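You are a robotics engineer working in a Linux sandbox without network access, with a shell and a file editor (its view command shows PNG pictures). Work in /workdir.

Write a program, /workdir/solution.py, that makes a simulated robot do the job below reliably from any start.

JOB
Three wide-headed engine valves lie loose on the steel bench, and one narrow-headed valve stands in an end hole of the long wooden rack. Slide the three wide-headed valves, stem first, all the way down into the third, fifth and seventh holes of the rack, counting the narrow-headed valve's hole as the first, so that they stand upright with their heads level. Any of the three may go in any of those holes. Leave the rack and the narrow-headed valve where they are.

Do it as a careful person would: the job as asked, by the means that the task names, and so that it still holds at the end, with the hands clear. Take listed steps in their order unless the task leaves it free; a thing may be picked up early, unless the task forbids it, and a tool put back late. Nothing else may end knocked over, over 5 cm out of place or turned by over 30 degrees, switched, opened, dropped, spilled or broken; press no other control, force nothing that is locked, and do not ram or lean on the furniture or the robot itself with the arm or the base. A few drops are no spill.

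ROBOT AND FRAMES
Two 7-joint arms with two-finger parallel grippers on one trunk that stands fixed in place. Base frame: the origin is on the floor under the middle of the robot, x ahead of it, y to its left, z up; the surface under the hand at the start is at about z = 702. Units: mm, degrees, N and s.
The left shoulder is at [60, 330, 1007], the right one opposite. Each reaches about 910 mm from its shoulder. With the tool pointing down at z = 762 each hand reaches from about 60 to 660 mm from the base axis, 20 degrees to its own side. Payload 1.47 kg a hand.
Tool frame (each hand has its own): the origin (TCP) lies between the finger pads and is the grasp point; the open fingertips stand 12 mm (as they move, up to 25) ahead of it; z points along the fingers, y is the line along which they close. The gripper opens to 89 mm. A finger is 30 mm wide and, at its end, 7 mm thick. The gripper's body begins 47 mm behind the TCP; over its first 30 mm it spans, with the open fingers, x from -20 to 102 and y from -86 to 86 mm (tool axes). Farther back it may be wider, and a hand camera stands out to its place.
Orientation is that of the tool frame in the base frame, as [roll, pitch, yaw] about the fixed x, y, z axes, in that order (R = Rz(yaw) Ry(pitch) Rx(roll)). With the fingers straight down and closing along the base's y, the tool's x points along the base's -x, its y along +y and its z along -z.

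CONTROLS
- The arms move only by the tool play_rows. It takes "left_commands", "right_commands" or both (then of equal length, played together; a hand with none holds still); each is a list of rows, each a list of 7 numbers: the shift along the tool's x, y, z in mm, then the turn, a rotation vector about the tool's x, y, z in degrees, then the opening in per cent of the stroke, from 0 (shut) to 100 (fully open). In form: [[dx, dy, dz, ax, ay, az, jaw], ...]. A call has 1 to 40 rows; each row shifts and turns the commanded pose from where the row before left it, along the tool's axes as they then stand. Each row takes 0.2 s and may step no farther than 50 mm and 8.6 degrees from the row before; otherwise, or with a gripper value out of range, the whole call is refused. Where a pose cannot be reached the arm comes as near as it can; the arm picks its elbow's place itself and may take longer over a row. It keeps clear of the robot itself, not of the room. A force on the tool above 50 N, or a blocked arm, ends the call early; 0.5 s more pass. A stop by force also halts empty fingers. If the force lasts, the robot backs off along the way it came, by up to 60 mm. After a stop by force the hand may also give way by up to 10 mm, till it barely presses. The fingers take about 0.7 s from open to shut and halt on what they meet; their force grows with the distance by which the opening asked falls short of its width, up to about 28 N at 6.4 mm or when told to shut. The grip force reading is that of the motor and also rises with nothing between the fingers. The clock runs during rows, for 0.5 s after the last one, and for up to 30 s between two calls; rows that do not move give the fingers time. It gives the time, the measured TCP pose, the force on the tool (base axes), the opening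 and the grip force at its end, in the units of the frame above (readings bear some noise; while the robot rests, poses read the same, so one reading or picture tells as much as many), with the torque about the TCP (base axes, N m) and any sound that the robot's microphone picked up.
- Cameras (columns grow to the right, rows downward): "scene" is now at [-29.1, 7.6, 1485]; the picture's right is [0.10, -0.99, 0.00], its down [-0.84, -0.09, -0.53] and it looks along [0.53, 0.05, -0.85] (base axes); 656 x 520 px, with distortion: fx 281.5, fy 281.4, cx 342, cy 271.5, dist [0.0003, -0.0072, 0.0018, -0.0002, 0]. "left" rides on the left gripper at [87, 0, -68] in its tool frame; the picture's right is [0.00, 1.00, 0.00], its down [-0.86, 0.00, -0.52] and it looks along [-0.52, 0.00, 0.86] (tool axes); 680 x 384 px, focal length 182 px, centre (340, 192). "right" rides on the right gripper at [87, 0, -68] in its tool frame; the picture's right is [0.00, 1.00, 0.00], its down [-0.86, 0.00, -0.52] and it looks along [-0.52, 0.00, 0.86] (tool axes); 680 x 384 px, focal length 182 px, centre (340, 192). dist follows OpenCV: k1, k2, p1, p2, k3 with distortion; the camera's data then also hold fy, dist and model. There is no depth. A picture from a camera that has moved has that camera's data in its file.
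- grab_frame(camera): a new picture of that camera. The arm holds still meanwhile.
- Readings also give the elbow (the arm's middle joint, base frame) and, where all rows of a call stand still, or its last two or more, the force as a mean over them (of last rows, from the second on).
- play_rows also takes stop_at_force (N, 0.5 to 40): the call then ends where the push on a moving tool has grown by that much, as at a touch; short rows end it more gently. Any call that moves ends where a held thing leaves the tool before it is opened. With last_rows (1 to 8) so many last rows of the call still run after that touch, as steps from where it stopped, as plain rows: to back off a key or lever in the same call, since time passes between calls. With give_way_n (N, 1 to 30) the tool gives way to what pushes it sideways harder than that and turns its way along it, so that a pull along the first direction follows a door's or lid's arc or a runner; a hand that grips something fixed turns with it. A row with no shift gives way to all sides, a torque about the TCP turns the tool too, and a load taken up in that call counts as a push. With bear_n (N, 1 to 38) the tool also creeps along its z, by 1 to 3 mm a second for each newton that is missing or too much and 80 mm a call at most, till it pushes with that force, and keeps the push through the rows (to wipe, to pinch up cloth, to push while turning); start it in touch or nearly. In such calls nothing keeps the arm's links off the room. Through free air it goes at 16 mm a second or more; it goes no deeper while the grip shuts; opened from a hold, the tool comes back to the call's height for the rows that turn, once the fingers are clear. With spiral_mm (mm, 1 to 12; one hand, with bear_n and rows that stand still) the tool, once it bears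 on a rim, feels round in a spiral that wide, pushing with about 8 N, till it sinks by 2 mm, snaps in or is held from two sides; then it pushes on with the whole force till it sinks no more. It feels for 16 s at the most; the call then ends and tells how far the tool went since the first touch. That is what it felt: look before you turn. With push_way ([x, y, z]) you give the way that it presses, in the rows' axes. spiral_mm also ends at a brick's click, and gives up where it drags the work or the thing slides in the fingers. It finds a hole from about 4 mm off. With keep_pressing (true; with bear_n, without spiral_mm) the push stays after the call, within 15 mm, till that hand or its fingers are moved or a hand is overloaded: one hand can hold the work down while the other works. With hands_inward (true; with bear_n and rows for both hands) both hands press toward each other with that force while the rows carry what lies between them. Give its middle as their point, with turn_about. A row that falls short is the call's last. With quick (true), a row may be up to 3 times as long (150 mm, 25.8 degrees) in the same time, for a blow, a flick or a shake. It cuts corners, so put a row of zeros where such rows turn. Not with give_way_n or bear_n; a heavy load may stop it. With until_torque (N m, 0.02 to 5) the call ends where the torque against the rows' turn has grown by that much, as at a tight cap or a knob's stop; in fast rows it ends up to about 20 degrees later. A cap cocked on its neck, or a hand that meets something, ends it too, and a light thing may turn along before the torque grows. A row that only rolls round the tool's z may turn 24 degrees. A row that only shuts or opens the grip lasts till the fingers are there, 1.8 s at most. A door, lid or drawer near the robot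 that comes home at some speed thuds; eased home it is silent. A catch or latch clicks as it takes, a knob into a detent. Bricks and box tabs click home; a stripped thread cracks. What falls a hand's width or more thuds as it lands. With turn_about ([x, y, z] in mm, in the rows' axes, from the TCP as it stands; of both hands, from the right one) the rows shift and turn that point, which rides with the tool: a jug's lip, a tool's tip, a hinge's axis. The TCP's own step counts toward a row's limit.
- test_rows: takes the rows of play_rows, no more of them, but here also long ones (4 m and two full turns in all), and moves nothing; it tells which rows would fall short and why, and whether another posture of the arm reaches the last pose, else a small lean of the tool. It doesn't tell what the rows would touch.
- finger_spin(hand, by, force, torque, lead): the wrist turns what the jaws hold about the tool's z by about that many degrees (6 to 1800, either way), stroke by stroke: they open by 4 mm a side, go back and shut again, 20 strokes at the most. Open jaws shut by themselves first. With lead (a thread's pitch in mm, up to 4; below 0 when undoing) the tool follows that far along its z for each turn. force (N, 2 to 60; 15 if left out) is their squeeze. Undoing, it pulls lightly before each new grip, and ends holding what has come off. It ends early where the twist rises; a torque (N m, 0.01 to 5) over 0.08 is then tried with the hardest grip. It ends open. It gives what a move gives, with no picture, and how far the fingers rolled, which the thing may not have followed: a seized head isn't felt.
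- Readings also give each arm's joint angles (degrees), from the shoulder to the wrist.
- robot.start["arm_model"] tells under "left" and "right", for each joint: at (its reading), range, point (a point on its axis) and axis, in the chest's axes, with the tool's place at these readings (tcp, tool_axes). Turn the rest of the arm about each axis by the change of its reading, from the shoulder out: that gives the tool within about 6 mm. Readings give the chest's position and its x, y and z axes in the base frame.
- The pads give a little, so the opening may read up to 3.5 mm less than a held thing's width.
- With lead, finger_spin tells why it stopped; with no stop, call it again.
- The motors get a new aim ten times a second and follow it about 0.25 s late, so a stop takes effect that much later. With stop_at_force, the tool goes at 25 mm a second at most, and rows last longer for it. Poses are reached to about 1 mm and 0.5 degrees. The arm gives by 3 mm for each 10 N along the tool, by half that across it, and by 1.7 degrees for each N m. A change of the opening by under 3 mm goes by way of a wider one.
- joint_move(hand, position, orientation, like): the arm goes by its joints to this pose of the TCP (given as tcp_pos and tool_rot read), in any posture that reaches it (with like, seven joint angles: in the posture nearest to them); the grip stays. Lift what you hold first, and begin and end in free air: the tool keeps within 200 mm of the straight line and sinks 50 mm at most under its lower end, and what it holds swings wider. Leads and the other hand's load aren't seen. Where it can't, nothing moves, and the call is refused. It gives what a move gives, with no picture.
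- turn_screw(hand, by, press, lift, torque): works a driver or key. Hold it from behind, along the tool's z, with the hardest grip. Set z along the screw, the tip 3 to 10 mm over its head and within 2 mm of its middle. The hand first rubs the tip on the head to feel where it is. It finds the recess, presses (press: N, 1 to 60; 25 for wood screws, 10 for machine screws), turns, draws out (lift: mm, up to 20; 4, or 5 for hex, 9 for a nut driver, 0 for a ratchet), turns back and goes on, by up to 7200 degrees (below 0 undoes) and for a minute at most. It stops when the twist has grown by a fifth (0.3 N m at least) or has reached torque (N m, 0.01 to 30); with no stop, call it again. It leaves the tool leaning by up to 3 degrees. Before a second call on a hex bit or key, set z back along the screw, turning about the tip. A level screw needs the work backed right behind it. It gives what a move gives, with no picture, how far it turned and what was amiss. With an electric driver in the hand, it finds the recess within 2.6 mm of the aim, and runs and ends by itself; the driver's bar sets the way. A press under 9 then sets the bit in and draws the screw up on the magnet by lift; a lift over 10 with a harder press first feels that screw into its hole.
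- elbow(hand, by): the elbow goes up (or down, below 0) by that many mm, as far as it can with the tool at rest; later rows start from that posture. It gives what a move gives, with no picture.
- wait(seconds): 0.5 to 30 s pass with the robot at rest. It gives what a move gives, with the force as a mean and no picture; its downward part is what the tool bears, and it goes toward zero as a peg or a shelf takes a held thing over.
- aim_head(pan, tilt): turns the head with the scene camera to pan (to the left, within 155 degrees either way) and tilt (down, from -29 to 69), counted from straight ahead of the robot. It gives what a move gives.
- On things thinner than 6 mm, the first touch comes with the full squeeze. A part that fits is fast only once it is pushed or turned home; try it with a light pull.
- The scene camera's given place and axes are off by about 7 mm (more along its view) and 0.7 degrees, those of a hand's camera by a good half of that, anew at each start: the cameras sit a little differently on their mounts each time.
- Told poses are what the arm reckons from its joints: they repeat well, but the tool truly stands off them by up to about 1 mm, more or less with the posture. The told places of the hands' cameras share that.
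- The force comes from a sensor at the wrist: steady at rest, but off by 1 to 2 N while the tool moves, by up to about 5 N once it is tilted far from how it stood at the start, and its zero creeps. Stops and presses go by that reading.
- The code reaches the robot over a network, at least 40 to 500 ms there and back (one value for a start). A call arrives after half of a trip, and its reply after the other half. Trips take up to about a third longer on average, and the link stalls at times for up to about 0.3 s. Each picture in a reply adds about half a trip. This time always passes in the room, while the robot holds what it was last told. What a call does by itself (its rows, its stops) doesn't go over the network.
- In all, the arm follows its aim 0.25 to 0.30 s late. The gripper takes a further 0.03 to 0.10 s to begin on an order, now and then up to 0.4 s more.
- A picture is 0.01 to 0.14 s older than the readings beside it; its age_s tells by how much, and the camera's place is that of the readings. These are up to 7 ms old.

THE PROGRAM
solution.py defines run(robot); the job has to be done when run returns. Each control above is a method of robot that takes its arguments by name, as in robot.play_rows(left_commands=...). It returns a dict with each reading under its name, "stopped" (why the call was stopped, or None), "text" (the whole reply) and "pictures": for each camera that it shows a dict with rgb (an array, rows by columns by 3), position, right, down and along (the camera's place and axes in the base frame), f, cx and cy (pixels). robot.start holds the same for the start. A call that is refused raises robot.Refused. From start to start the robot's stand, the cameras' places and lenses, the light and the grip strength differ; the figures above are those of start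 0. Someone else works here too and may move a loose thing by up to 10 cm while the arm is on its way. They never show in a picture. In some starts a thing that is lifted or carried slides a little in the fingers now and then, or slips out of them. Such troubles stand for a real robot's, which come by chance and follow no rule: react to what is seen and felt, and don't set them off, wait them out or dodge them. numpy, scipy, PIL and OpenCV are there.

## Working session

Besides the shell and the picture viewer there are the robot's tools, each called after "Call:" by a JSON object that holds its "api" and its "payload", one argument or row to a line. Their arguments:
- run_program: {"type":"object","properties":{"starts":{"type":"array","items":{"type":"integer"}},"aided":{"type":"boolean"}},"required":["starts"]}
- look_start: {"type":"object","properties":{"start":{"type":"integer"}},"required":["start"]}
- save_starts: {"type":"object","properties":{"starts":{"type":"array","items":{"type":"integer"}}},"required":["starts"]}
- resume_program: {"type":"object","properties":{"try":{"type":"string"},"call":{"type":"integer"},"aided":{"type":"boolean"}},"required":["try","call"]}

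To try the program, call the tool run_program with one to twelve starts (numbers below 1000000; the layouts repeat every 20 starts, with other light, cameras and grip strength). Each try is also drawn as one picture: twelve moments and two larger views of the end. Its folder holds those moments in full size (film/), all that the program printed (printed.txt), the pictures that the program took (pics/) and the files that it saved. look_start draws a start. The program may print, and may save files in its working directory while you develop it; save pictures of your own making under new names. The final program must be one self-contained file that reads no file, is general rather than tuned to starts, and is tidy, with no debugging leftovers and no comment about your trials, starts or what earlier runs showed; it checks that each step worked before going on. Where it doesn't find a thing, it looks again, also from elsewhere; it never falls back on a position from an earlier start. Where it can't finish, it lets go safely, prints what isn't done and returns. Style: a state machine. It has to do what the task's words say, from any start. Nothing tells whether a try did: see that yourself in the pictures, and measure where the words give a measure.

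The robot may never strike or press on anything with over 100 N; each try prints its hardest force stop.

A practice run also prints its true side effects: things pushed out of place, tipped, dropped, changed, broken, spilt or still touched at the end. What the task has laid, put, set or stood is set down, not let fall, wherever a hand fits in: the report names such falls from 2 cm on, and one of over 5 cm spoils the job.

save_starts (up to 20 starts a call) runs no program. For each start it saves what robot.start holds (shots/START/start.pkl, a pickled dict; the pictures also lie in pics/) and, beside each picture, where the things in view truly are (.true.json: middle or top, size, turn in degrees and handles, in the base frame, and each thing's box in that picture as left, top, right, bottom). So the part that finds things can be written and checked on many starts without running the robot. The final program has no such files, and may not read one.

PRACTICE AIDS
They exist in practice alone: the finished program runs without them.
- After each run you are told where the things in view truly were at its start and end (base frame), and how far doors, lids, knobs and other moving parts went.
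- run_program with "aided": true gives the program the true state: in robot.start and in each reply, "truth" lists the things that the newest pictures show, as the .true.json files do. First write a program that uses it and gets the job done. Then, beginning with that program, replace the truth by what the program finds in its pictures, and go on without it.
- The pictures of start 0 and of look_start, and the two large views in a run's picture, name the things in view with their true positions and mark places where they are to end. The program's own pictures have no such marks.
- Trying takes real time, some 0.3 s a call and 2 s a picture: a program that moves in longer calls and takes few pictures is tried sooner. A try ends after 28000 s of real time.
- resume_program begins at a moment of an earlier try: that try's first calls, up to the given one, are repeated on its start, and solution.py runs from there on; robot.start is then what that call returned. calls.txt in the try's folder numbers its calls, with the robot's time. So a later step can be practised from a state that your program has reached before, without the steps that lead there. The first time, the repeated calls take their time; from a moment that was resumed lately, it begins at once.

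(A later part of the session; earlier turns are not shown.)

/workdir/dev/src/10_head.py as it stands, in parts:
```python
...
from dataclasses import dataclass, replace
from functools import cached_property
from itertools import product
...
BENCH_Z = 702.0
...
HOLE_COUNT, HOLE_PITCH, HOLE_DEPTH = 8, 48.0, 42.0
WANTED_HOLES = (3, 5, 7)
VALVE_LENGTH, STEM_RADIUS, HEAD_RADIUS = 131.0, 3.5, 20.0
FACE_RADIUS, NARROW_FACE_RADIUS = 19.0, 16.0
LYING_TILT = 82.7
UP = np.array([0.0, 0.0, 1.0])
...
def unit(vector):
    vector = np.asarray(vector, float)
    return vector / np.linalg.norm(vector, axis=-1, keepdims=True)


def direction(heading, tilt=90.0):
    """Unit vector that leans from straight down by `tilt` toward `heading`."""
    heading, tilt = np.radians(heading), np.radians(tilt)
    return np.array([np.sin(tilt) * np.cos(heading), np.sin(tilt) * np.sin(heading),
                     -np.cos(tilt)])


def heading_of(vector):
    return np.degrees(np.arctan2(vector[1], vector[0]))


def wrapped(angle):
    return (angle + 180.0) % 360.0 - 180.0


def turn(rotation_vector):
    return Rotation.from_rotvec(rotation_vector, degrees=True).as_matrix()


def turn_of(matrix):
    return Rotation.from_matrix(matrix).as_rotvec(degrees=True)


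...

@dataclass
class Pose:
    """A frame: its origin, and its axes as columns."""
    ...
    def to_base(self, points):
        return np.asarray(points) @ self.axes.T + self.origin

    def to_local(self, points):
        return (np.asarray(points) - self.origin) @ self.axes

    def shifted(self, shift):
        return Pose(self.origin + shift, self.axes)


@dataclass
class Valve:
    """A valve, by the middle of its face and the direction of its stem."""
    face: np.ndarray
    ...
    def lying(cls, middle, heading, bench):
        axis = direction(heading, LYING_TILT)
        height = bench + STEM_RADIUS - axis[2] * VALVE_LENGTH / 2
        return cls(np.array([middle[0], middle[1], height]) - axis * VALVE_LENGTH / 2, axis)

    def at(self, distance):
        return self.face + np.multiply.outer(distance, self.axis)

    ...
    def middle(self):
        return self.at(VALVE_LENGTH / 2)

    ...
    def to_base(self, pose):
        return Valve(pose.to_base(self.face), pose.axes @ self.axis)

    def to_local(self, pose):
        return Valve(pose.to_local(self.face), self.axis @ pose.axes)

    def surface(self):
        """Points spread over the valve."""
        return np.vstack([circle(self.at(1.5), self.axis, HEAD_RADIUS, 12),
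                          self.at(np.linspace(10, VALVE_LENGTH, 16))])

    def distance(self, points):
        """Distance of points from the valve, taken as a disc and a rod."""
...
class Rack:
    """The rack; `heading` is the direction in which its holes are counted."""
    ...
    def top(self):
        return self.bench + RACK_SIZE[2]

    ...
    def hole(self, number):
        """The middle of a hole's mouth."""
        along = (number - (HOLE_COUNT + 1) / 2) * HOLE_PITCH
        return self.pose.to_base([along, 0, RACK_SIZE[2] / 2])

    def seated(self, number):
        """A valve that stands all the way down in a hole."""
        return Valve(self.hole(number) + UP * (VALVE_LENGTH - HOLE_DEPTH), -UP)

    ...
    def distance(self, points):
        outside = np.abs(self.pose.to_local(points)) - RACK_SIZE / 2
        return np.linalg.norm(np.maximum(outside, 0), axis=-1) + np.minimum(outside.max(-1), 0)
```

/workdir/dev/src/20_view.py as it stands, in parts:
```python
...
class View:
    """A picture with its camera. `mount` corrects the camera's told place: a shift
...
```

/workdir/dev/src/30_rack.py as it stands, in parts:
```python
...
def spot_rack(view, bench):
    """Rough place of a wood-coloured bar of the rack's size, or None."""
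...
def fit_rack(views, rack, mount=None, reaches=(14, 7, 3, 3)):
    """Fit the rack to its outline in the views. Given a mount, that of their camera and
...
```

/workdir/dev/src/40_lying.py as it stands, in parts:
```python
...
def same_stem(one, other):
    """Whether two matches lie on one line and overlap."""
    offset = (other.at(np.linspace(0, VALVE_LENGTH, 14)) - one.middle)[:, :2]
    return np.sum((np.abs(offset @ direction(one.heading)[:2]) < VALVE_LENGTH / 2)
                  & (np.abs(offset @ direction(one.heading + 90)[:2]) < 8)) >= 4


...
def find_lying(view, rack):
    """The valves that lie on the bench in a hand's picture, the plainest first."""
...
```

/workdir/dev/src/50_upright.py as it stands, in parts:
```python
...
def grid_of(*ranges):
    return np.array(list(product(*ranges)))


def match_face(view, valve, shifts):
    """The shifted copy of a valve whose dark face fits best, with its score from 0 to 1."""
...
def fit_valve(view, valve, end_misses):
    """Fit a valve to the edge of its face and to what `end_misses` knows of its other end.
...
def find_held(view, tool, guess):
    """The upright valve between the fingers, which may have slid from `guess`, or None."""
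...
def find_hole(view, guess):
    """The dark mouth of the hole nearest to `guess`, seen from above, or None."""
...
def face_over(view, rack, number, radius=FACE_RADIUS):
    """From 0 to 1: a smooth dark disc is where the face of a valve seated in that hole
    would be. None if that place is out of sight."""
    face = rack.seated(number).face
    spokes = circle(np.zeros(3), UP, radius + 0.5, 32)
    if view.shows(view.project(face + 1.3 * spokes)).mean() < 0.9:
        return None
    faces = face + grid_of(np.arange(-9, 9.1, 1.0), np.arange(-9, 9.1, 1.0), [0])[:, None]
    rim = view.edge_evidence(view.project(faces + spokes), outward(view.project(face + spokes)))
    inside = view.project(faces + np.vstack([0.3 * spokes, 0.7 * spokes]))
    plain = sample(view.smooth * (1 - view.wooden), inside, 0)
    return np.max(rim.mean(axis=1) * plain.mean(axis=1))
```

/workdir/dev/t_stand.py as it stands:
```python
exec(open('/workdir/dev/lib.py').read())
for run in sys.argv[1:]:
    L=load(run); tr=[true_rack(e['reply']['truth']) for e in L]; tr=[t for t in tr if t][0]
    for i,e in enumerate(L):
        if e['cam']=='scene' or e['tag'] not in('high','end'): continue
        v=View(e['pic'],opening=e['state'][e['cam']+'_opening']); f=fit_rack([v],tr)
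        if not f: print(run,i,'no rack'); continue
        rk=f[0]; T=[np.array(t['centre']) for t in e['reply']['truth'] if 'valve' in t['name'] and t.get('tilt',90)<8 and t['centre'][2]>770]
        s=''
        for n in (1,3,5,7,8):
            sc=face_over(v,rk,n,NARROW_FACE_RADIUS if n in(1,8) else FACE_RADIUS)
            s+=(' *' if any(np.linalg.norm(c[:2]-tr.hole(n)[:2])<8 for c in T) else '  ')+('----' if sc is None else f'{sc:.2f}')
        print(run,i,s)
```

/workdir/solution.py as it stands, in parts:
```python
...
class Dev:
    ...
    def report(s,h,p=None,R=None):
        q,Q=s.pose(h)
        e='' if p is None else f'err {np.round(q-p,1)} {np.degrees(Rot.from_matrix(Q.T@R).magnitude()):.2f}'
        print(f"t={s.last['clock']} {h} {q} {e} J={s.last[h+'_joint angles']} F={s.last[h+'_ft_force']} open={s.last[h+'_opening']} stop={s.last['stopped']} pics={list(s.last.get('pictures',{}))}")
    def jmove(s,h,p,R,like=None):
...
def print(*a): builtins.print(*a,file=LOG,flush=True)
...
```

```bash
cd /workdir/dev
cat > src/60_arm.py <<'E'


# ---------------------------------------------------------------- the arms

CAMERA_AT = np.array([87.0, 0.0, -68.0])
FINGERS_AHEAD = 25.0
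FULL_OPENING = 89.0
TRAVEL_HEIGHT = 265.0


class Trouble(Exception):
    """A step didn't work."""


def hold_axes(heading, pitch=0.0, roll=0.0):
    """Tool axes for a stem that points toward `heading`, with the camera on the head's side.
    At pitch 0 the fingers point down, at 90 they are level and the camera is on top."""
    x, z = -direction(heading, 90 - pitch), direction(heading + 180, pitch)
    return np.column_stack([x, np.cross(z, x), z]) @ turn([roll, 0, 0])


def hand_points(opening):
    """Points spread over fingers, links, body, camera and wrist, in the tool frame."""
    pad, links = opening / 2, 62 + 0.27 * opening
    slabs = [(z, -15, 15, pad, pad + thickness) for z, thickness in
             ((FINGERS_AHEAD, 7), (17, 9), (9, 11), (0, 13), (-8, 15), (-16, 18), (-24, 23))]
    slabs += [(-30, -18, 18, pad, pad + 30), (-36, -18, 18, pad, links - 10),
              (-47, -20, 20, 0, links), (-47, 20, 102, 0, 46), (-77, -20, 102, 0, 46)]
    slabs += [(z, -45, 45, 0, links) for z in (-90, -120)]
    slabs += [(z, -50, 50, 0, 50) for z in (-160, -200, -240)]

    def spread(low, high):
        return np.linspace(low, high, int((high - low) / 11) + 2)

    half = np.vstack([grid_of(spread(x0, x1), spread(y0, y1), [z]) for z, x0, x1, y0, y1 in slabs])
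    return np.vstack([half, half * (1, -1, 1)])


class Arm:
    """One arm with its gripper and camera."""

    def __init__(self, robot, side):
        self.robot, self.side = robot, side
        self.sign = 1 if side == "left" else -1
        self.reading = robot.start
        self.jaw = 100.0
        self.mount = None

    @property
    def pose(self):
        turned = Rotation.from_euler("xyz", self.reading[f"{self.side}_tool_rot"], degrees=True)
        return Pose(np.array(self.reading[f"{self.side}_tcp_pos"], float), turned.as_matrix())

    @property
    def opening(self):
        return self.reading[f"{self.side}_opening"]

    @property
    def holds(self):
        return self.jaw == 0 and self.opening > 4

    def look(self):
        picture = self.robot.grab_frame(camera=self.side)["pictures"][self.side]
        return View(picture, np.zeros(6) if self.mount is None else self.mount, self.opening)

    def rows(self, poses, steps, swing):
        """Rows that lead through the poses, toward each in steps of at most that length."""
        rows, last = [], self.pose
        for pose, step in zip(poses, np.broadcast_to(steps, len(poses))):
            shift, rotation = pose.origin - last.origin, turn_of(last.axes.T @ pose.axes)
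            count = int(max(np.linalg.norm(shift) / step, np.linalg.norm(rotation) / swing)) + 1
            for done in range(count):
                axes = last.axes @ turn(rotation * done / count)
                rows.append([*(shift @ axes / count).tolist(), *(rotation / count).tolist(),
                             self.jaw])
            last = pose
        return rows

    def play(self, rows, **options):
        self.reading = self.robot.play_rows(**{f"{self.side}_commands": rows}, **options)
        return self.reading["stopped"]

    def still_rows(self, count):
        return [[0, 0, 0, 0, 0, 0, self.jaw]] * count

    def follow(self, poses, steps=30.0, touch=None):
        """Go through the poses. With `touch`, stop at that force and tell whether it came."""
        held = self.holds
        rows = self.rows(poses, steps, 8.4) + self.still_rows(2)
        options = {"stop_at_force": touch} if touch else {}
        for first in range(0, len(rows), 40):
            stopped = self.play(rows[first:first + 40], **options)
            if held and not self.holds:
                raise Trouble("the valve slipped out of the fingers")
            if stopped and touch:
                self.play(self.still_rows(2))
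                return True
            if stopped:
                raise Trouble("the arm was stopped on its way")
        if not self.pose.is_near(poses[-1], 6, 3):
            raise Trouble("the arm fell short of its aim")
        return False

    def reaches(self, poses):
        """Whether the arm can go through the poses from its present posture."""
        rows = self.rows(poses, np.inf, np.inf)
        answer = self.robot.test_rows(**{f"{self.side}_commands": rows})
        return "fall short" not in answer["text"]

    def travel(self, pose):
        """Go to a pose high over the bench, in the arm's natural posture."""
        wrist = wrapped(self.sign * heading_of(-pose.axes[:, 0]) - 140)
        angles = Rotation.from_matrix(pose.axes).as_euler("xyz", degrees=True)
        self.reading = self.robot.joint_move(
            hand=self.side, position=pose.origin.tolist(), orientation=angles.tolist(),
            like=[50, 10, 10, 120, 0, 60, float(np.clip(wrist, -170, 170))])
        self.play(self.still_rows(1))
        if not self.pose.is_near(pose, 8, 4):
            raise Trouble("the arm fell short of its aim")

    def rise(self, bench):
        """Go straight up to the height for travel."""
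        lacking = bench + TRAVEL_HEIGHT - self.pose.origin[2]
        if lacking > 10:
            self.follow([self.pose.shifted(UP * lacking)], 40)

    def park(self, bench):
        self.rise(bench)
        self.travel(Pose(np.array([400, self.sign * 430, bench + TRAVEL_HEIGHT + 35]),
                         hold_axes(0)))

    def grip(self, jaw):
        self.jaw = float(jaw)
        self.play(self.still_rows(2))
E
cat > src/70_plan.py <<'E'


# ---------------------------------------------------------------- planning the hand's way

GRIP_AT = 36.0  # From the face: clear of the neck, and near the valve's centre of mass.
LOW_CLEARANCE = 17.0  # Of the valve over the bench while it is turned.
HOVER = 25.0  # Of the tip over the rack.
BEFORE_RACK = 110.0  # How far from the holes a valve is turned upright.
LOOK_HEIGHT = 75.0  # Over the grasp, for the last look.
BACK_OFF = 55.0


@dataclass
class Grasp:
    """How the hand takes a lying valve."""
    valve: Valve
    heading: float
    roll: float
    jaw: float
    pose: Pose

    @classmethod
    def of(cls, valve, bench, roll, jaw):
        axes = hold_axes(valve.heading, 0, roll)
        pose = Pose(valve.at(GRIP_AT), axes)
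        lowest = pose.to_base(hand_points(jaw / 100 * FULL_OPENING))[:, 2].min()
        return cls(valve, valve.heading, roll, jaw,
                   pose.shifted(axes[:, 2] * (bench + 1.5 - lowest) / axes[2, 2]))

    @property
    def held(self):
        return self.valve.to_local(self.pose)

    def above(self, distance):
        return self.pose.shifted(-self.pose.axes[:, 2] * distance)


def raising_path(grasp, swing, spot, bench):
    """Poses that swing a gripped valve round close over the bench and, as its head comes
    to face the rack, pitch it upright over `spot`."""
    held = grasp.held
    start, points = grasp.valve.at(GRIP_AT), held.surface()
    total = max(abs(swing) + 29, 126)
    poses = []
    for left in np.linspace(total, 0, int(total / 6.5) + 2):
        swung = min((total - left) / (total - 29), 1)
        axes = hold_axes(grasp.heading + swing * swung, LYING_TILT * max(1 - left / 126, 0),
                         grasp.roll * (1 - swung))
        place = spot + (start - spot) * min(left / min(total, 155), 1)
        origin = place - axes @ held.at(GRIP_AT)
        origin[2] = bench + LOW_CLEARANCE - (points @ axes[2]).min()
        poses.append(Pose(origin, axes))
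    return poses


def upright_at(tool, held, tip):
    """The tool pose, turned least from `tool`, in which a held valve is upright on `tip`."""
    axis = tool.axes @ held.axis
    axes = turn(unit(np.cross(axis, -UP) + 1e-12) * held.to_base(tool).tilt) @ tool.axes
    return Pose(tip - axes @ held.tip, axes)


def carrying_path(tool, held, rack, number):
    """Poses that take an upright valve up, along the rack and in over a hole."""
    over = rack.hole(number) + UP * HOVER
    start = np.append(tool.to_base(held.tip)[:2], over[2])
    before = over + rack.front * ((start - over) @ rack.front)
    return [upright_at(tool, held, tip) for tip in (start, before, over)]


def backed_off(tool):
    return tool.shifted(-unit(tool.axes[:, 2] * (1, 1, 0)) * BACK_OFF)


def clearance(points, poses, obstacles):
    """Least distance from the obstacles of points that ride with the tool."""
    cloud = np.vstack([pose.to_base(points) for pose in poses])
    return min(obstacle.distance(cloud).min() for obstacle in obstacles)


def find_grasp(valve, bench, obstacles):
    """The plainest grasp for which the hand has room, or None."""
    for roll, jaw in ((0, 36), (0, 24), (12, 22), (-12, 22), (22, 20), (-22, 20)):
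        grasp = Grasp.of(valve, bench, roll, jaw)
        way_down = [grasp.above(distance) for distance in range(0, 150, 12)]
        if clearance(hand_points(jaw / 100 * FULL_OPENING), way_down, obstacles) > 4:
            return grasp
    return None


def raising_paths(grasp, rack, number, sign, obstacles):
    """Free ways from a grasp to the valve's seat, the best first. Each is the raising path,
    and the poses by which to test the arm's reach."""
    along = direction(rack.heading)
    before = rack.hole(number) + rack.front * BEFORE_RACK
    beside = (grasp.valve.at(GRIP_AT) - before) @ along
    hand, valve = hand_points(2 * STEM_RADIUS), grasp.held.surface()
    least = min(clearance(valve, [grasp.pose], obstacles) - 1, 3)
    ways = []
    for slant, shift, long_way in product((15, 25, 0), (0, -50, 50), (False, True)):
        swing = wrapped(heading_of(rack.front) - sign * slant - grasp.heading)
        swing -= long_way * np.sign(swing) * 360
        if abs(swing) > 250:
            continue
        spot = before + along * (np.clip(beside + shift, -150, 150))
        path = raising_path(grasp, swing, spot, rack.bench)
        carry = carrying_path(path[-1], grasp.held, rack, number)
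        seat = carry[-1].shifted(-UP * (HOVER + HOLE_DEPTH))
        hand_room = clearance(hand, path + carry + [seat], obstacles)
        valve_room = clearance(valve, path, obstacles)
        if hand_room > 4 and valve_room > least:
            cost = (abs(swing) / 10 + abs(slant - 15) / 2 + abs(shift) / 12
                    - min(hand_room, 15) - min(valve_room, 20) + 25 * (sign * swing < -120))
            test = [grasp.pose, *path[::2], path[-1], *carry, seat, backed_off(seat)]
            ways.append((cost, path, test))
    return [way[1:] for way in sorted(ways, key=lambda way: way[0])]
E
cat > src/80_job.py <<'E'


# ---------------------------------------------------------------- the job

class State(Enum):
    LOCATE = auto()  # Find the rack roughly.
    CALIBRATE = auto()  # Measure the rack and the working hand's camera from three sides.
    SURVEY = auto()  # See which holes are filled and where valves lie.
    CHOOSE = auto()  # Pick a valve, a hole and an arm.
    INSPECT = auto()  # Look at the valve from close by and plan its way.
    GRASP = auto()
    RAISE = auto()  # Turn the valve upright.
    CARRY = auto()
    ALIGN = auto()  # Steer the tip over the hole.
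    INSERT = auto()
    RELEASE = auto()
    RECOVER = auto()  # Set down what is held and get clear.
    FINISH = auto()


class Job:
    MOST_TROUBLES = 14

    def __init__(self, robot):
        self.robot = robot
        self.arms = [Arm(robot, "left"), Arm(robot, "right")]
        self.arm = None
        self.rack = None
        self.filled = set()
        self.lying = []
        self.passed_over = []  # Arms and valves for which no way was found.
        self.valve = self.number = self.grasp = self.path = None
        self.held = self.mouth = None
        self.misses = 0
        self.troubles = []

    def run(self):
        handlers = {
            State.LOCATE: self.locate, State.CALIBRATE: self.calibrate,
            State.SURVEY: self.survey, State.CHOOSE: self.choose, State.INSPECT: self.inspect,
            State.GRASP: self.take, State.RAISE: self.turn_upright, State.CARRY: self.carry,
            State.ALIGN: self.align, State.INSERT: self.insert, State.RELEASE: self.release,
            State.RECOVER: self.recover}
        state = State.LOCATE
        while state is not State.FINISH:
            try:
                state = handlers[state]()
            except (Trouble, self.robot.Refused) as trouble:
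                self.troubles.append(str(trouble))
                hopeless = len(self.troubles) > self.MOST_TROUBLES + 2
                state = State.FINISH if hopeless else State.RECOVER
        self.finish()

    @property
    def bench(self):
        return self.rack.bench if self.rack else BENCH_Z

    @property
    def open_holes(self):
        return [number for number in WANTED_HOLES if number not in self.filled]

    def obstacles(self, but):
        standing = [self.rack.seated(number) for number in (1, *self.filled)]
        return [self.rack, *standing, *(valve for valve in self.lying if valve is not but)]

    # Looking round.

    def locate(self):
        for pan in (None, 0, 35, -35):
            if pan is not None:
                self.robot.aim_head(pan=pan, tilt=55)
            view = View(self.robot.grab_frame(camera="scene")["pictures"]["scene"])
            self.rack = spot_rack(view, BENCH_Z)
            if self.rack:
                # A level hand has most room when it works across the body.
                self.arm = self.arms[0] if self.rack.y < 24 else self.arms[1]
                return State.CALIBRATE
            if pan is None:
                for arm in self.arms:
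                    arm.park(BENCH_Z)
        raise Trouble("the rack is nowhere to be seen")

    def look_from(self, ahead, aside, swing, pitch=0.0):
        """A picture from that far before the rack's middle and toward the arm's own side,
        with the hand swung round from facing the rack."""
        front, sign = self.rack.front, self.arm.sign
        axes = hold_axes(heading_of(-front) + sign * swing, pitch)
        camera = self.rack.pose.origin + ahead * front + sign * aside * np.cross(front, UP)
        origin = np.append((camera - axes @ CAMERA_AT)[:2], self.bench + TRAVEL_HEIGHT)
        self.arm.travel(Pose(origin, axes))
        return self.arm.look()

    def calibrate(self):
        for arm in self.arms:
            if arm is not self.arm:
                arm.park(self.bench)
        self.arm.rise(self.bench)
        self.arm.grip(100)
        aside = 25 * (len(self.troubles) % 3)
        views = [self.look_from(120, aside, 0)]
        self.rack = spot_rack(views[0], self.bench) or self.rack
        views += [self.look_from(20, -30, 90, 25), self.look_from(40, aside, 180)]
        fit = fit_rack(views, self.rack, np.zeros(6))
        if not fit:
            self.rack = None
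            raise Trouble("the rack could not be measured")
        rack, mount = fit
        first, last = (max(face_over(view, rack, number, NARROW_FACE_RADIUS) for view in views)
                       for number in (1, HOLE_COUNT))
        if abs(first - last) < 0.2:
            self.rack = None
            raise Trouble("the narrow-headed valve was not seen")
        self.rack = rack if first > last else replace(rack, heading=rack.heading + 180)
        self.arm.mount = mount
        return State.SURVEY

    def follow_rack(self, view):
        """Take note if the picture shows the rack in another place."""
        fit = fit_rack([view], self.rack)
        if not fit:
            rough = spot_rack(view, self.bench)
            fit = rough and fit_rack([view], rough)
        if fit:
            rack = fit[0]
            if abs(wrapped(rack.heading - self.rack.heading)) > 90:
                rack = replace(rack, heading=rack.heading + 180)
            if any(np.linalg.norm(rack.hole(n) - self.rack.hole(n)) > 4 for n in WANTED_HOLES):
                self.rack = rack

    def survey(self):
        self.filled, self.lying = set(), []
        for viewpoint in ((40, 0, 180), (120, 0, 0), (40, 220, 180), (40, -220, 180),
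                          (0, 100, 0), (0, -100, 0)):
            try:
                view = self.look_from(*viewpoint)
            except self.robot.Refused:
                continue
            self.follow_rack(view)
            self.filled |= {n for n in WANTED_HOLES if face_over(view, self.rack, n) > 0.55}
            if self.open_holes:
                self.lying += [valve for valve in find_lying(view, self.rack)
                               if not any(same_stem(valve, known) for known in self.lying)]
            if len(self.lying) >= len(self.open_holes):
                break
        return State.CHOOSE

    def choose(self):
        if not self.open_holes:
            return State.FINISH
        for arm in sorted(self.arms, key=lambda arm: arm is not self.arm):
            # Working away from its own side, the hand swings stems over cleared bench.
            self.number = max(self.open_holes, key=lambda n: arm.sign * self.rack.hole(n)[1])
            for valve in sorted(self.lying, key=lambda valve: -arm.sign * valve.middle[1]):
                if any(other is arm and same_stem(valve, known)
                       for other, known in self.passed_over):
                    continue
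                self.valve = valve
                self.grasp = find_grasp(valve, self.bench, self.obstacles(valve))
                if self.grasp is None:
                    continue
                if arm is self.arm:
                    return State.INSPECT
                self.arm = arm
                return State.CALIBRATE
        self.troubles.append("no loose valve was found that a hand can take")
        return State.FINISH

    # Taking a valve.

    def pass_over(self):
        self.passed_over.append((self.arm, self.valve))
        self.arm.rise(self.bench)
        return State.CHOOSE

    def inspect(self):
        arm = self.arm
        arm.grip(self.grasp.jaw)
        try:
            arm.travel(self.grasp.above(self.bench + TRAVEL_HEIGHT - self.grasp.pose.origin[2]))
        except self.robot.Refused:
            return self.pass_over()
        for _ in range(3):
            if not arm.reaches([self.grasp.above(LOOK_HEIGHT), self.grasp.pose]):
                return self.pass_over()
            arm.follow([self.grasp.above(LOOK_HEIGHT)], 35)
            seen = [valve for valve in find_lying(arm.look(), self.rack)
                    if np.linalg.norm(valve.middle - self.valve.middle) < 30
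                    and valve.axis @ self.valve.axis > 0.9]
            if not seen:
                raise Trouble("the valve is no longer where it was seen")
            self.lying = [seen[0] if valve is self.valve else valve for valve in self.lying]
            self.valve = seen[0]
            self.grasp = find_grasp(self.valve, self.bench, self.obstacles(self.valve))
            if self.grasp is None:
                return self.pass_over()
            if arm.pose.is_near(self.grasp.above(LOOK_HEIGHT), 10, 8):
                break
        ways = raising_paths(self.grasp, self.rack, self.number, arm.sign,
                             self.obstacles(self.valve))
        self.path = next((path for path, test in ways if arm.reaches(test)), None)
        return State.GRASP if self.path else self.pass_over()

    def take(self):
        arm, grasp = self.arm, self.grasp
        arm.jaw = grasp.jaw
        arm.follow([grasp.above(45)])
        if arm.follow([grasp.above(6), grasp.pose], [5, 2], touch=4):
            if not arm.pose.is_near(grasp.pose, 7, 4):
                raise Trouble("the fingers met something on their way down")
            arm.follow([arm.pose.shifted(UP * 3.5)])
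        shifts = grid_of(np.arange(-8, 8.1), np.arange(-8, 8.1), np.arange(-3, 3.1))
        score, valve = match_face(arm.look(), self.valve, shifts @ grasp.pose.axes.T)
        if score < 0.45:
            raise Trouble("the valve is not between the fingers")
        arm.grip(0)
        held = valve.to_local(arm.pose)
        self.held = Valve(held.face * (1, 0, 1), unit(held.axis * (1, 0, 1)))
        if not 5 < arm.opening < 11:
            arm.grip(grasp.jaw + 20)
            raise Trouble("the fingers did not shut on the stem")
        self.lying = [other for other in self.lying if other is not self.valve]
        return State.RAISE

    def turn_upright(self):
        self.arm.follow(self.path)
        return State.CARRY

    # Putting it in.

    def see_held(self, view):
        """Measure the valve in the fingers anew. None if the picture doesn't show it."""
        tool = self.arm.pose
        valve = find_held(view, tool, self.held.to_base(tool))
        if valve:
            self.held = valve.to_local(tool)
        return valve

    def carry(self):
        for _ in range(3):
            view = self.arm.look()
            if self.see_held(view):
                self.follow_rack(view)
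                self.arm.follow(carrying_path(self.arm.pose, self.held, self.rack, self.number))
                self.misses = 0
                return State.ALIGN
            self.arm.follow([self.arm.pose.shifted(UP * 15 + self.rack.front * 8)])
        raise Trouble("the valve could not be seen in the fingers")

    def align(self):
        arm = self.arm
        for attempt in range(7):
            view = arm.look()
            valve = self.see_held(view)
            self.mouth = find_hole(view, self.rack.hole(self.number))
            if valve is None or self.mouth is None:
                # From higher up and farther back, the tip hides less and has another ground.
                self.follow_rack(view)
                tip = self.rack.hole(self.number) + UP * (HOVER + 8) - self.rack.front * attempt
            elif np.linalg.norm((valve.tip - self.mouth)[:2]) < 1.2 and valve.tilt < 1.2:
                return State.INSERT
            else:
                tip = self.mouth + UP * HOVER
            arm.follow([upright_at(arm.pose, self.held, tip)], 10)
        raise Trouble("the tip could not be brought over the hole")

    def see_in_hole(self, guess):
        """The valve whose stem enters the hole, measured by its face; or None."""
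        view = self.arm.look()
        shifts = grid_of(np.arange(-9, 9.1, 1.5), np.arange(-9, 9.1, 1.5), np.arange(-21, 13, 1.5))
        score, valve = match_face(view, guess, shifts)
        if score < 0.5:
            return None
        return fit_valve(view, valve, lambda valve: np.cross(self.mouth - valve.face, valve.axis))

    def depth_of(self, valve):
        return self.mouth[2] - valve.tip[2]

    def insert(self):
        arm = self.arm
        depths, steps = (-6, 4, HOLE_DEPTH - 6, HOLE_DEPTH + 6), (4, 2, 4, 1.5)
        for force in (4, 6, 8):
            reached = self.depth_of(self.held.to_base(arm.pose))
            legs = [(upright_at(arm.pose, self.held, self.mouth - UP * depth), step)
                    for depth, step in zip(depths, steps) if depth > reached + 1]
            if legs:
                arm.follow(*zip(*legs), touch=force)
            valve = self.see_in_hole(self.held.to_base(arm.pose))
            if valve is None:
                break
            if self.depth_of(valve) > HOLE_DEPTH - 4:
                self.held = valve.to_local(arm.pose)
                return State.RELEASE
            if self.depth_of(valve) < 5:
                break
            self.held = valve.to_local(arm.pose)
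        self.lift_out()
        self.misses += 1
        if self.misses > 4:
            raise Trouble("the stem did not go down the hole")
        return State.ALIGN

    def lift_out(self):
        """Lift the held valve till its tip is over the rack."""
        lacking = self.rack.top + HOVER - self.arm.pose.to_base(self.held.tip)[2]
        if lacking > 0:
            self.arm.follow([self.arm.pose.shifted(UP * lacking)], 8)

    def release(self):
        arm = self.arm
        arm.grip(36)
        valve = self.see_in_hole(self.held.to_base(arm.pose))
        self.held = None
        arm.follow([backed_off(arm.pose)], 15)
        arm.rise(self.bench)
        if valve is None or self.depth_of(valve) < HOLE_DEPTH - 4:
            raise Trouble("the valve was not seen standing in its hole")
        return State.SURVEY

    # Getting out of trouble.

    def lay_down(self):
        """Take the held valve back the way it came, and lay it on the bench."""
        arm = self.arm
        if self.rack.distance(arm.pose.origin * (1, 1, 0) + UP * self.rack.top) < 30:
            self.lift_out()
            arm.follow([arm.pose.shifted(self.rack.front * BEFORE_RACK)])
        nearest = min(range(len(self.path)), key=lambda index: np.linalg.norm(
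            turn_of(arm.pose.axes.T @ self.path[index].axes)))
        arm.follow([self.path[nearest].shifted(UP * 15), *self.path[nearest::-1]])
        arm.follow([self.grasp.pose], 2, touch=4)
        arm.grip(self.grasp.jaw)

    def recover(self):
        arm = self.arm
        if arm:
            if arm.holds:
                self.lay_down()
            arm.rise(self.bench)
        if len(self.troubles) > self.MOST_TROUBLES:
            return State.FINISH
        if self.rack is None:
            return State.LOCATE
        return State.CALIBRATE if arm.mount is None else State.SURVEY

    def finish(self):
        if self.open_holes:
            numbers = ", ".join(map(str, self.open_holes))
            print(f"Not done: no valve stands in hole {numbers}; {self.troubles[-1]}.")
        else:
            print("Done: the three wide-headed valves stand in holes 3, 5 and 7.")


def run(robot):
    Job(robot).run()
E
python3 - <<'E'
p='src/10_head.py'; s=open(p).read()
s=s.replace('from functools','from enum import Enum, auto\nfrom functools')
s=s.replace('''        return Pose(self.origin + shift, self.axes)
''','''        return Pose(self.origin + shift, self.axes)

    def is_near(self, other, distance, angle):
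        return (np.linalg.norm(self.origin - other.origin) < distance
                and np.linalg.norm(turn_of(self.axes.T @ other.axes)) < angle)
''')
s=s.replace('''@dataclass
class Valve:''','''@dataclass(eq=False)
class Valve:''')
open(p,'w').write(s)
p='src/50_upright.py'; s=open(p).read()
s=s.replace('''would be. None if that place is out of sight."""''','''would be."""''').replace('''.mean() < 0.9:
        return None''','''.mean() < 0.9:
        return 0.0''')
open(p,'w').write(s)
E
cat > tail_dev.py <<'E'


# ======== development harness ========
import pickle, time, builtins, traceback
_LOGF = open('log.txt', 'w')
def _log(*a): builtins.print(*a, file=_LOGF, flush=True)
class _Proxy:
    def __init__(s, r): s._r = r; s.last = r.start; s.pics = []; s.state = ''; s.truth = r.start.get('truth'); s.job = None
    def __getattr__(s, k):
        f = getattr(s._r, k)
        if k not in ('play_rows', 'joint_move', 'grab_frame', 'test_rows', 'aim_head'): return f
        def call(**kw):
            try: r = f(**kw)
            except s._r.Refused as e:
                _log('   REFUSED', k, str(e)[:200]); raise
            if r.get('truth'): s.truth = r['truth']
            if k == 'grab_frame':
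                cam = kw['camera']; j = s.job
                s.pics.append(dict(tag=s.state, cam=cam, pic=r['pictures'][cam], state={a: b for a, b in s.last.items() if a not in ('pictures', 'arm_model')},
                                   reply={a: b for a, b in r.items() if a != 'pictures'}, mount=j.arm and j.arm.mount,
                                   rack=j.rack and (j.rack.x, j.rack.y, j.rack.heading, j.rack.bench), held=j.held and (j.held.face, j.held.axis), number=j.number))
            elif k == 'test_rows':
                if 'fall short' in r['text']: _log('   test:', r['text'][:130].replace('\n', ' '))
            else:
                s.last = r
                if r['stopped']:
                    h = s.job.arm.side
                    _log('   stop:', r['stopped'][:90], r[h + '_tcp_pos'], r[h + '_ft_force'])
            return r
        return call
def run(robot):
    np.set_printoptions(precision=1, suppress=True, linewidth=200)
    P = _Proxy(robot); job = Job(P); P.job = job
    def near(p):
        vs = [t for t in (P.truth or []) if t['name'] == 'inlet valve']
        if not vs: return ''
        t = min(vs, key=lambda t: np.linalg.norm(t['centre'] - p)); return f"true {t['centre']} t{t['tilt']}"
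    def wrap(name):
        f = getattr(job, name)
        def g():
            P.state = name; t = time.process_time(); n0 = len(P.pics)
            try:
                if name in HOOKS: HOOKS[name](job)
                r = f()
            except (Trouble, robot.Refused) as e:
                _log(f"{P.last['clock']:.0f} {name} TROUBLE {str(e)[:100]} pics {n0}-{len(P.pics)-1}"); raise
            a = job.arm; x = ''
            if name == 'calibrate': x = f'{a.side} rack {job.rack.x:.1f} {job.rack.y:.1f} {job.rack.heading:.1f} {job.rack.bench:.1f} mount {a.mount}'
            if name == 'survey': x = f'filled {sorted(job.filled)} lying ' + ' '.join(f'{v.middle[:2]}h{v.heading:.0f}' for v in job.lying)
            if name == 'inspect' and job.grasp: x = f'{job.valve.middle[:2]} h{job.valve.heading:.0f} roll {job.grasp.roll} jaw {job.grasp.jaw} hole {job.number} {near(job.valve.middle)}'
            if name in ('take', 'carry', 'align', 'insert') and job.held:
                v = job.held.to_base(a.pose); x = f'face {job.held.face} tip {job.held.tip} mid {v.middle} tilt {v.tilt:.1f} {near(v.middle)}'
                if name == 'align': x += f' mouth {job.mouth[:2]} off {(job.mouth-job.rack.hole(job.number))[:2]}'
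            if name in ('turn_upright', 'insert'): x += f" J {np.round(a.reading[a.side + '_joint angles']).astype(int)}"
            if name == 'release': x = near(job.rack.seated(job.number).middle)
            if name != 'choose' or r is not State.INSPECT:
                _log(f"{P.last['clock']:.0f} {name}>{r.name} p{n0}-{len(P.pics)-1} cpu{time.process_time()-t:.0f} {x}")
            return r
        setattr(job, name, g)
    for name in STATES: wrap(name)
    try: job.run()
    except Exception:
        _log(traceback.format_exc()); builtins.print('CRASH')
    finally: pickle.dump(P.pics, open('log.pkl', 'wb'))
STATES = 'locate calibrate survey choose inspect take turn_upright carry align insert release recover'.split()
HOOKS = {}
E
cat > build.sh <<'E'
#!/bin/bash
cd /workdir/dev
if [ "$1" = final ]; then cat src/*.py > ../solution.py; else cat src/*.py tail_dev.py $2 > ../solution.py; fi
python3 -m py_compile ../solution.py && rm -rf ../__pycache__ && wc -l ../solution.py
E
chmod +x build.sh; ./build.sh dev; python3 - <<'E'
exec(open('/workdir/dev/lib.py').read())
import time
rack=Rack(480,-52,270)
V=[Valve.lying((354,y),1.7,702) for y in(67,-53,-173)]
ob=[rack,rack.seated(1),*V[1:]]
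t=time.time(); g=find_grasp(V[0],702,ob); print(g.pose.origin,g.held,g.roll,g.jaw,len(hand_points(7)),time.time()-t)
W=raising_paths(g,rack,3,1,ob); print(len(W),time.time()-t)
for p,test in W[:5]: print(len(p),len(test),p[0].origin,p[-1].origin,heading_of(p[-1].axes[:,2]),heading_of(-p[8].axes[:,0]))
E
```

```text
1363 ../solution.py
[324.75  66.13 728.5 ] Valve(face=array([35.71,  0.  ,  6.35]), axis=array([-0.99,  0.  ,  0.13])) 0 36 1270 0.012183189392089844
18 0.5651559829711914
31 23 [324.75  66.13 745.38] [359.53  68.94 815.39] -14.999999999999996 52.98
31 23 [324.75  66.13 745.38] [359.53 118.94 815.39] -14.999999999999996 52.98
31 23 [324.75  66.13 745.38] [359.53  18.94 815.39] -14.999999999999996 52.98
33 24 [324.75  66.13 745.38] [359.16  66.13 815.39] -1.4033418597069752e-14 53.52499999999999
30 22 [324.75  66.13 745.38] [360.18  70.71 815.39] -24.999999999999986 51.989655172413805
```

Call:
{"api": "run_program", "payload": {
  "starts": [1,4],
  "aided": true
}}

```text
start 1: the program ran to its end; ended at 188 s after 107 calls; force stops 0; side effects: none; picture: runs/008_start1/film.png
truly, at the start (base frame, mm): inlet valve middle [404.0, 167.0, 714.0], turned -64.0 degrees; rack hole 3 top [530.0, 120.0, 710.0], turned 180.0 degrees; inlet valve middle [404.0, 47.0, 714.0], turned -64.0 degrees; rack hole 5 top [530.0, 24.0, 710.0], turned 180.0 degrees; inlet valve middle [404.0, -73.0, 714.0], turned -64.0 degrees; rack hole 7 top [530.0, -72.0, 710.0], turned 180.0 degrees; exhaust valve middle [530.0, 216.0, 775.0], turned 180.0 degrees; wooden valve rack middle [530.0, 48.0, 727.0], turned 180.0 degrees; cream rag middle [802.0, -121.0, 838.0], its own corners [[813.0, -70.0, 820.0], [744.0, -95.0, 843.0], [789.0, -161.0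, 815.0], [851.0, -125.0, 834.0]], 53% lying open; cam bearing cap middle [618.0, 251.0, 713.0], turned -179.0 degrees; valve stem seal middle [584.0, 346.0, 712.0], turned 180.0 degrees; cam bearing cap middle [615.0, 293.0, 713.0], turned -178.0 degrees; cam bearing cap middle [613.0, 209.0, 713.0], turned 179.0 degrees; cam bearing cap middle [617.0, 167.0, 713.0], turned 179.0 degrees; valve stem seal middle [615.0, 346.0, 712.0], turned 180.0 degrees; valve stem seal middle [599.0, 370.0, 712.0], turned 180.0 degrees
truly, at the end (base frame, mm): inlet valve middle [527.0, 117.0, 776.0], turned 178.0 degrees; rack hole 3 top [530.0, 120.0, 710.0], turned -180.0 degrees; inlet valve middle [531.0, 24.0, 775.0], turned 178.0 degrees; rack hole 5 top [530.0, 24.0, 710.0], turned -180.0 degrees; inlet valve middle [529.0, -72.0, 775.0], turned -171.0 degrees; rack hole 7 top [530.0, -72.0, 710.0], turned -180.0 degrees; exhaust valve middle [530.0, 216.0, 775.0], turned -180.0 degrees; wooden valve rack middle [530.0, 48.0, 727.0], turned -180.0 degrees; cam bearing cap middle [615.0, 125.0, 713.0], turned 180.0 degrees; cam bearing cap middle [617.0, 167.0, 713.0], turned 179.0 degrees; cam bearing cap middle [613.0, 209.0, 713.0], turned 179.0 degrees; valve stem seal middle [584.0, 394.0, 712.0], turned 180.0 degrees; cam bearing cap middle [618.0, 251.0, 713.0], turned -179.0 degrees; wire brush middle [580.0, 575.0, 722.0], turned -90.0 degrees; valve stem seal middle [584.0, 346.0, 712.0], turned 180.0 degrees; valve stem seal middle [599.0, 370.0, 712.0], turned 180.0 degrees
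truly, parts that move: second valve guide slides from 0 (shut) to 1 (open) mm: 0 at the start, 0 to 0 on the way, 0 at the end; third valve guide slides from 0 (shut) to 1 (open) mm: 0 at the start, 0 to 0 on the way, 0 at the end
Done: the three wide-headed valves stand in holes 3, 5 and 7.

start 4: the program ran to its end; ended at 282 s after 152 calls; force stops 0; side effects: none; picture: runs/008_start4/film.png
truly, at the start (base frame, mm): inlet valve middle [404.0, 167.0, 714.0], turned -64.0 degrees; rack hole 3 top [530.0, 120.0, 710.0], turned 180.0 degrees; inlet valve middle [404.0, 47.0, 714.0], turned -64.0 degrees; rack hole 5 top [530.0, 24.0, 710.0], turned 180.0 degrees; inlet valve middle [404.0, -73.0, 714.0], turned -64.0 degrees; rack hole 7 top [530.0, -72.0, 710.0], turned 180.0 degrees; exhaust valve middle [530.0, 216.0, 775.0], turned 180.0 degrees; cream rag middle [802.0, -121.0, 838.0], its own corners [[813.0, -70.0, 820.0], [744.0, -95.0, 843.0], [789.0, -161.0, 815.0], [851.0, -125.0, 834.0]], 53% lying open; second valve guide middle [832.0, -169.0, 839.0], slid to 0.0 (shut 0.0, open 1.0); third valve guide middle [837.0, -218.0, 839.0], slid to 0.0 (shut 0.0, open 1.0); fourth valve guide middle [843.0, -266.0, 839.0], slid to 0.0 (shut 0.0, open 1.0); valve stem seal middle [584.0, 346.0, 712.0], turned 180.0 degrees; cam bearing cap middle [616.0, 293.0, 713.0], turned -178.0 degrees; cam bearing cap middle [618.0, 251.0, 713.0], turned -179.0 degrees; fifth valve guide middle [848.0, -315.0, 839.0], slid to 0.0 (shut 0.0, open 1.0); cam bearing cap middle [613.0, 209.0, 713.0], turned 179.0 degrees
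truly, at the end (base frame, mm): inlet valve middle [531.0, 119.0, 775.0], turned -148.0 degrees; rack hole 3 top [530.0, 120.0, 710.0], turned 180.0 degrees; inlet valve middle [527.0, 22.0, 776.0], turned 176.0 degrees; rack hole 5 top [530.0, 24.0, 710.0], turned 180.0 degrees; inlet valve middle [530.0, -75.0, 776.0], turned -174.0 degrees; rack hole 7 top [530.0, -72.0, 710.0], turned 180.0 degrees; exhaust valve middle [530.0, 216.0, 775.0], turned 180.0 degrees; wooden valve rack middle [530.0, 48.0, 727.0], turned 180.0 degrees; cam bearing cap middle [615.0, 125.0, 713.0], turned 180.0 degrees; cam bearing cap middle [617.0, 167.0, 713.0], turned 179.0 degrees; cam bearing cap middle [613.0, 209.0, 713.0], turned 179.0 degrees; valve stem seal middle [584.0, 394.0, 712.0], turned 180.0 degrees; cam bearing cap middle [618.0, 251.0, 713.0], turned -179.0 degrees; wire brush middle [580.0, 575.0, 722.0], turned -90.0 degrees; valve stem seal middle [584.0, 346.0, 712.0], turned 180.0 degrees; valve stem seal middle [599.0, 370.0, 712.0], turned 180.0 degrees
truly, parts that move: second valve guide slides from 0 (shut) to 1 (open) mm: 0 at the start, 0 to 0 on the way, 0 at the end; third valve guide slides from 0 (shut) to 1 (open) mm: 0 at the start, 0 to 0 on the way, 0 at the end; fourth valve guide slides from 0 (shut) to 1 (open) mm: 0 at the start, 0 to 0 on the way, 0 at the end; fifth valve guide slides from 0 (shut) to 1 (open) mm: 0 at the start, 0 to 0 on the way, 0 at the end
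Done: the three wide-headed valves stand in holes 3, 5 and 7.
```

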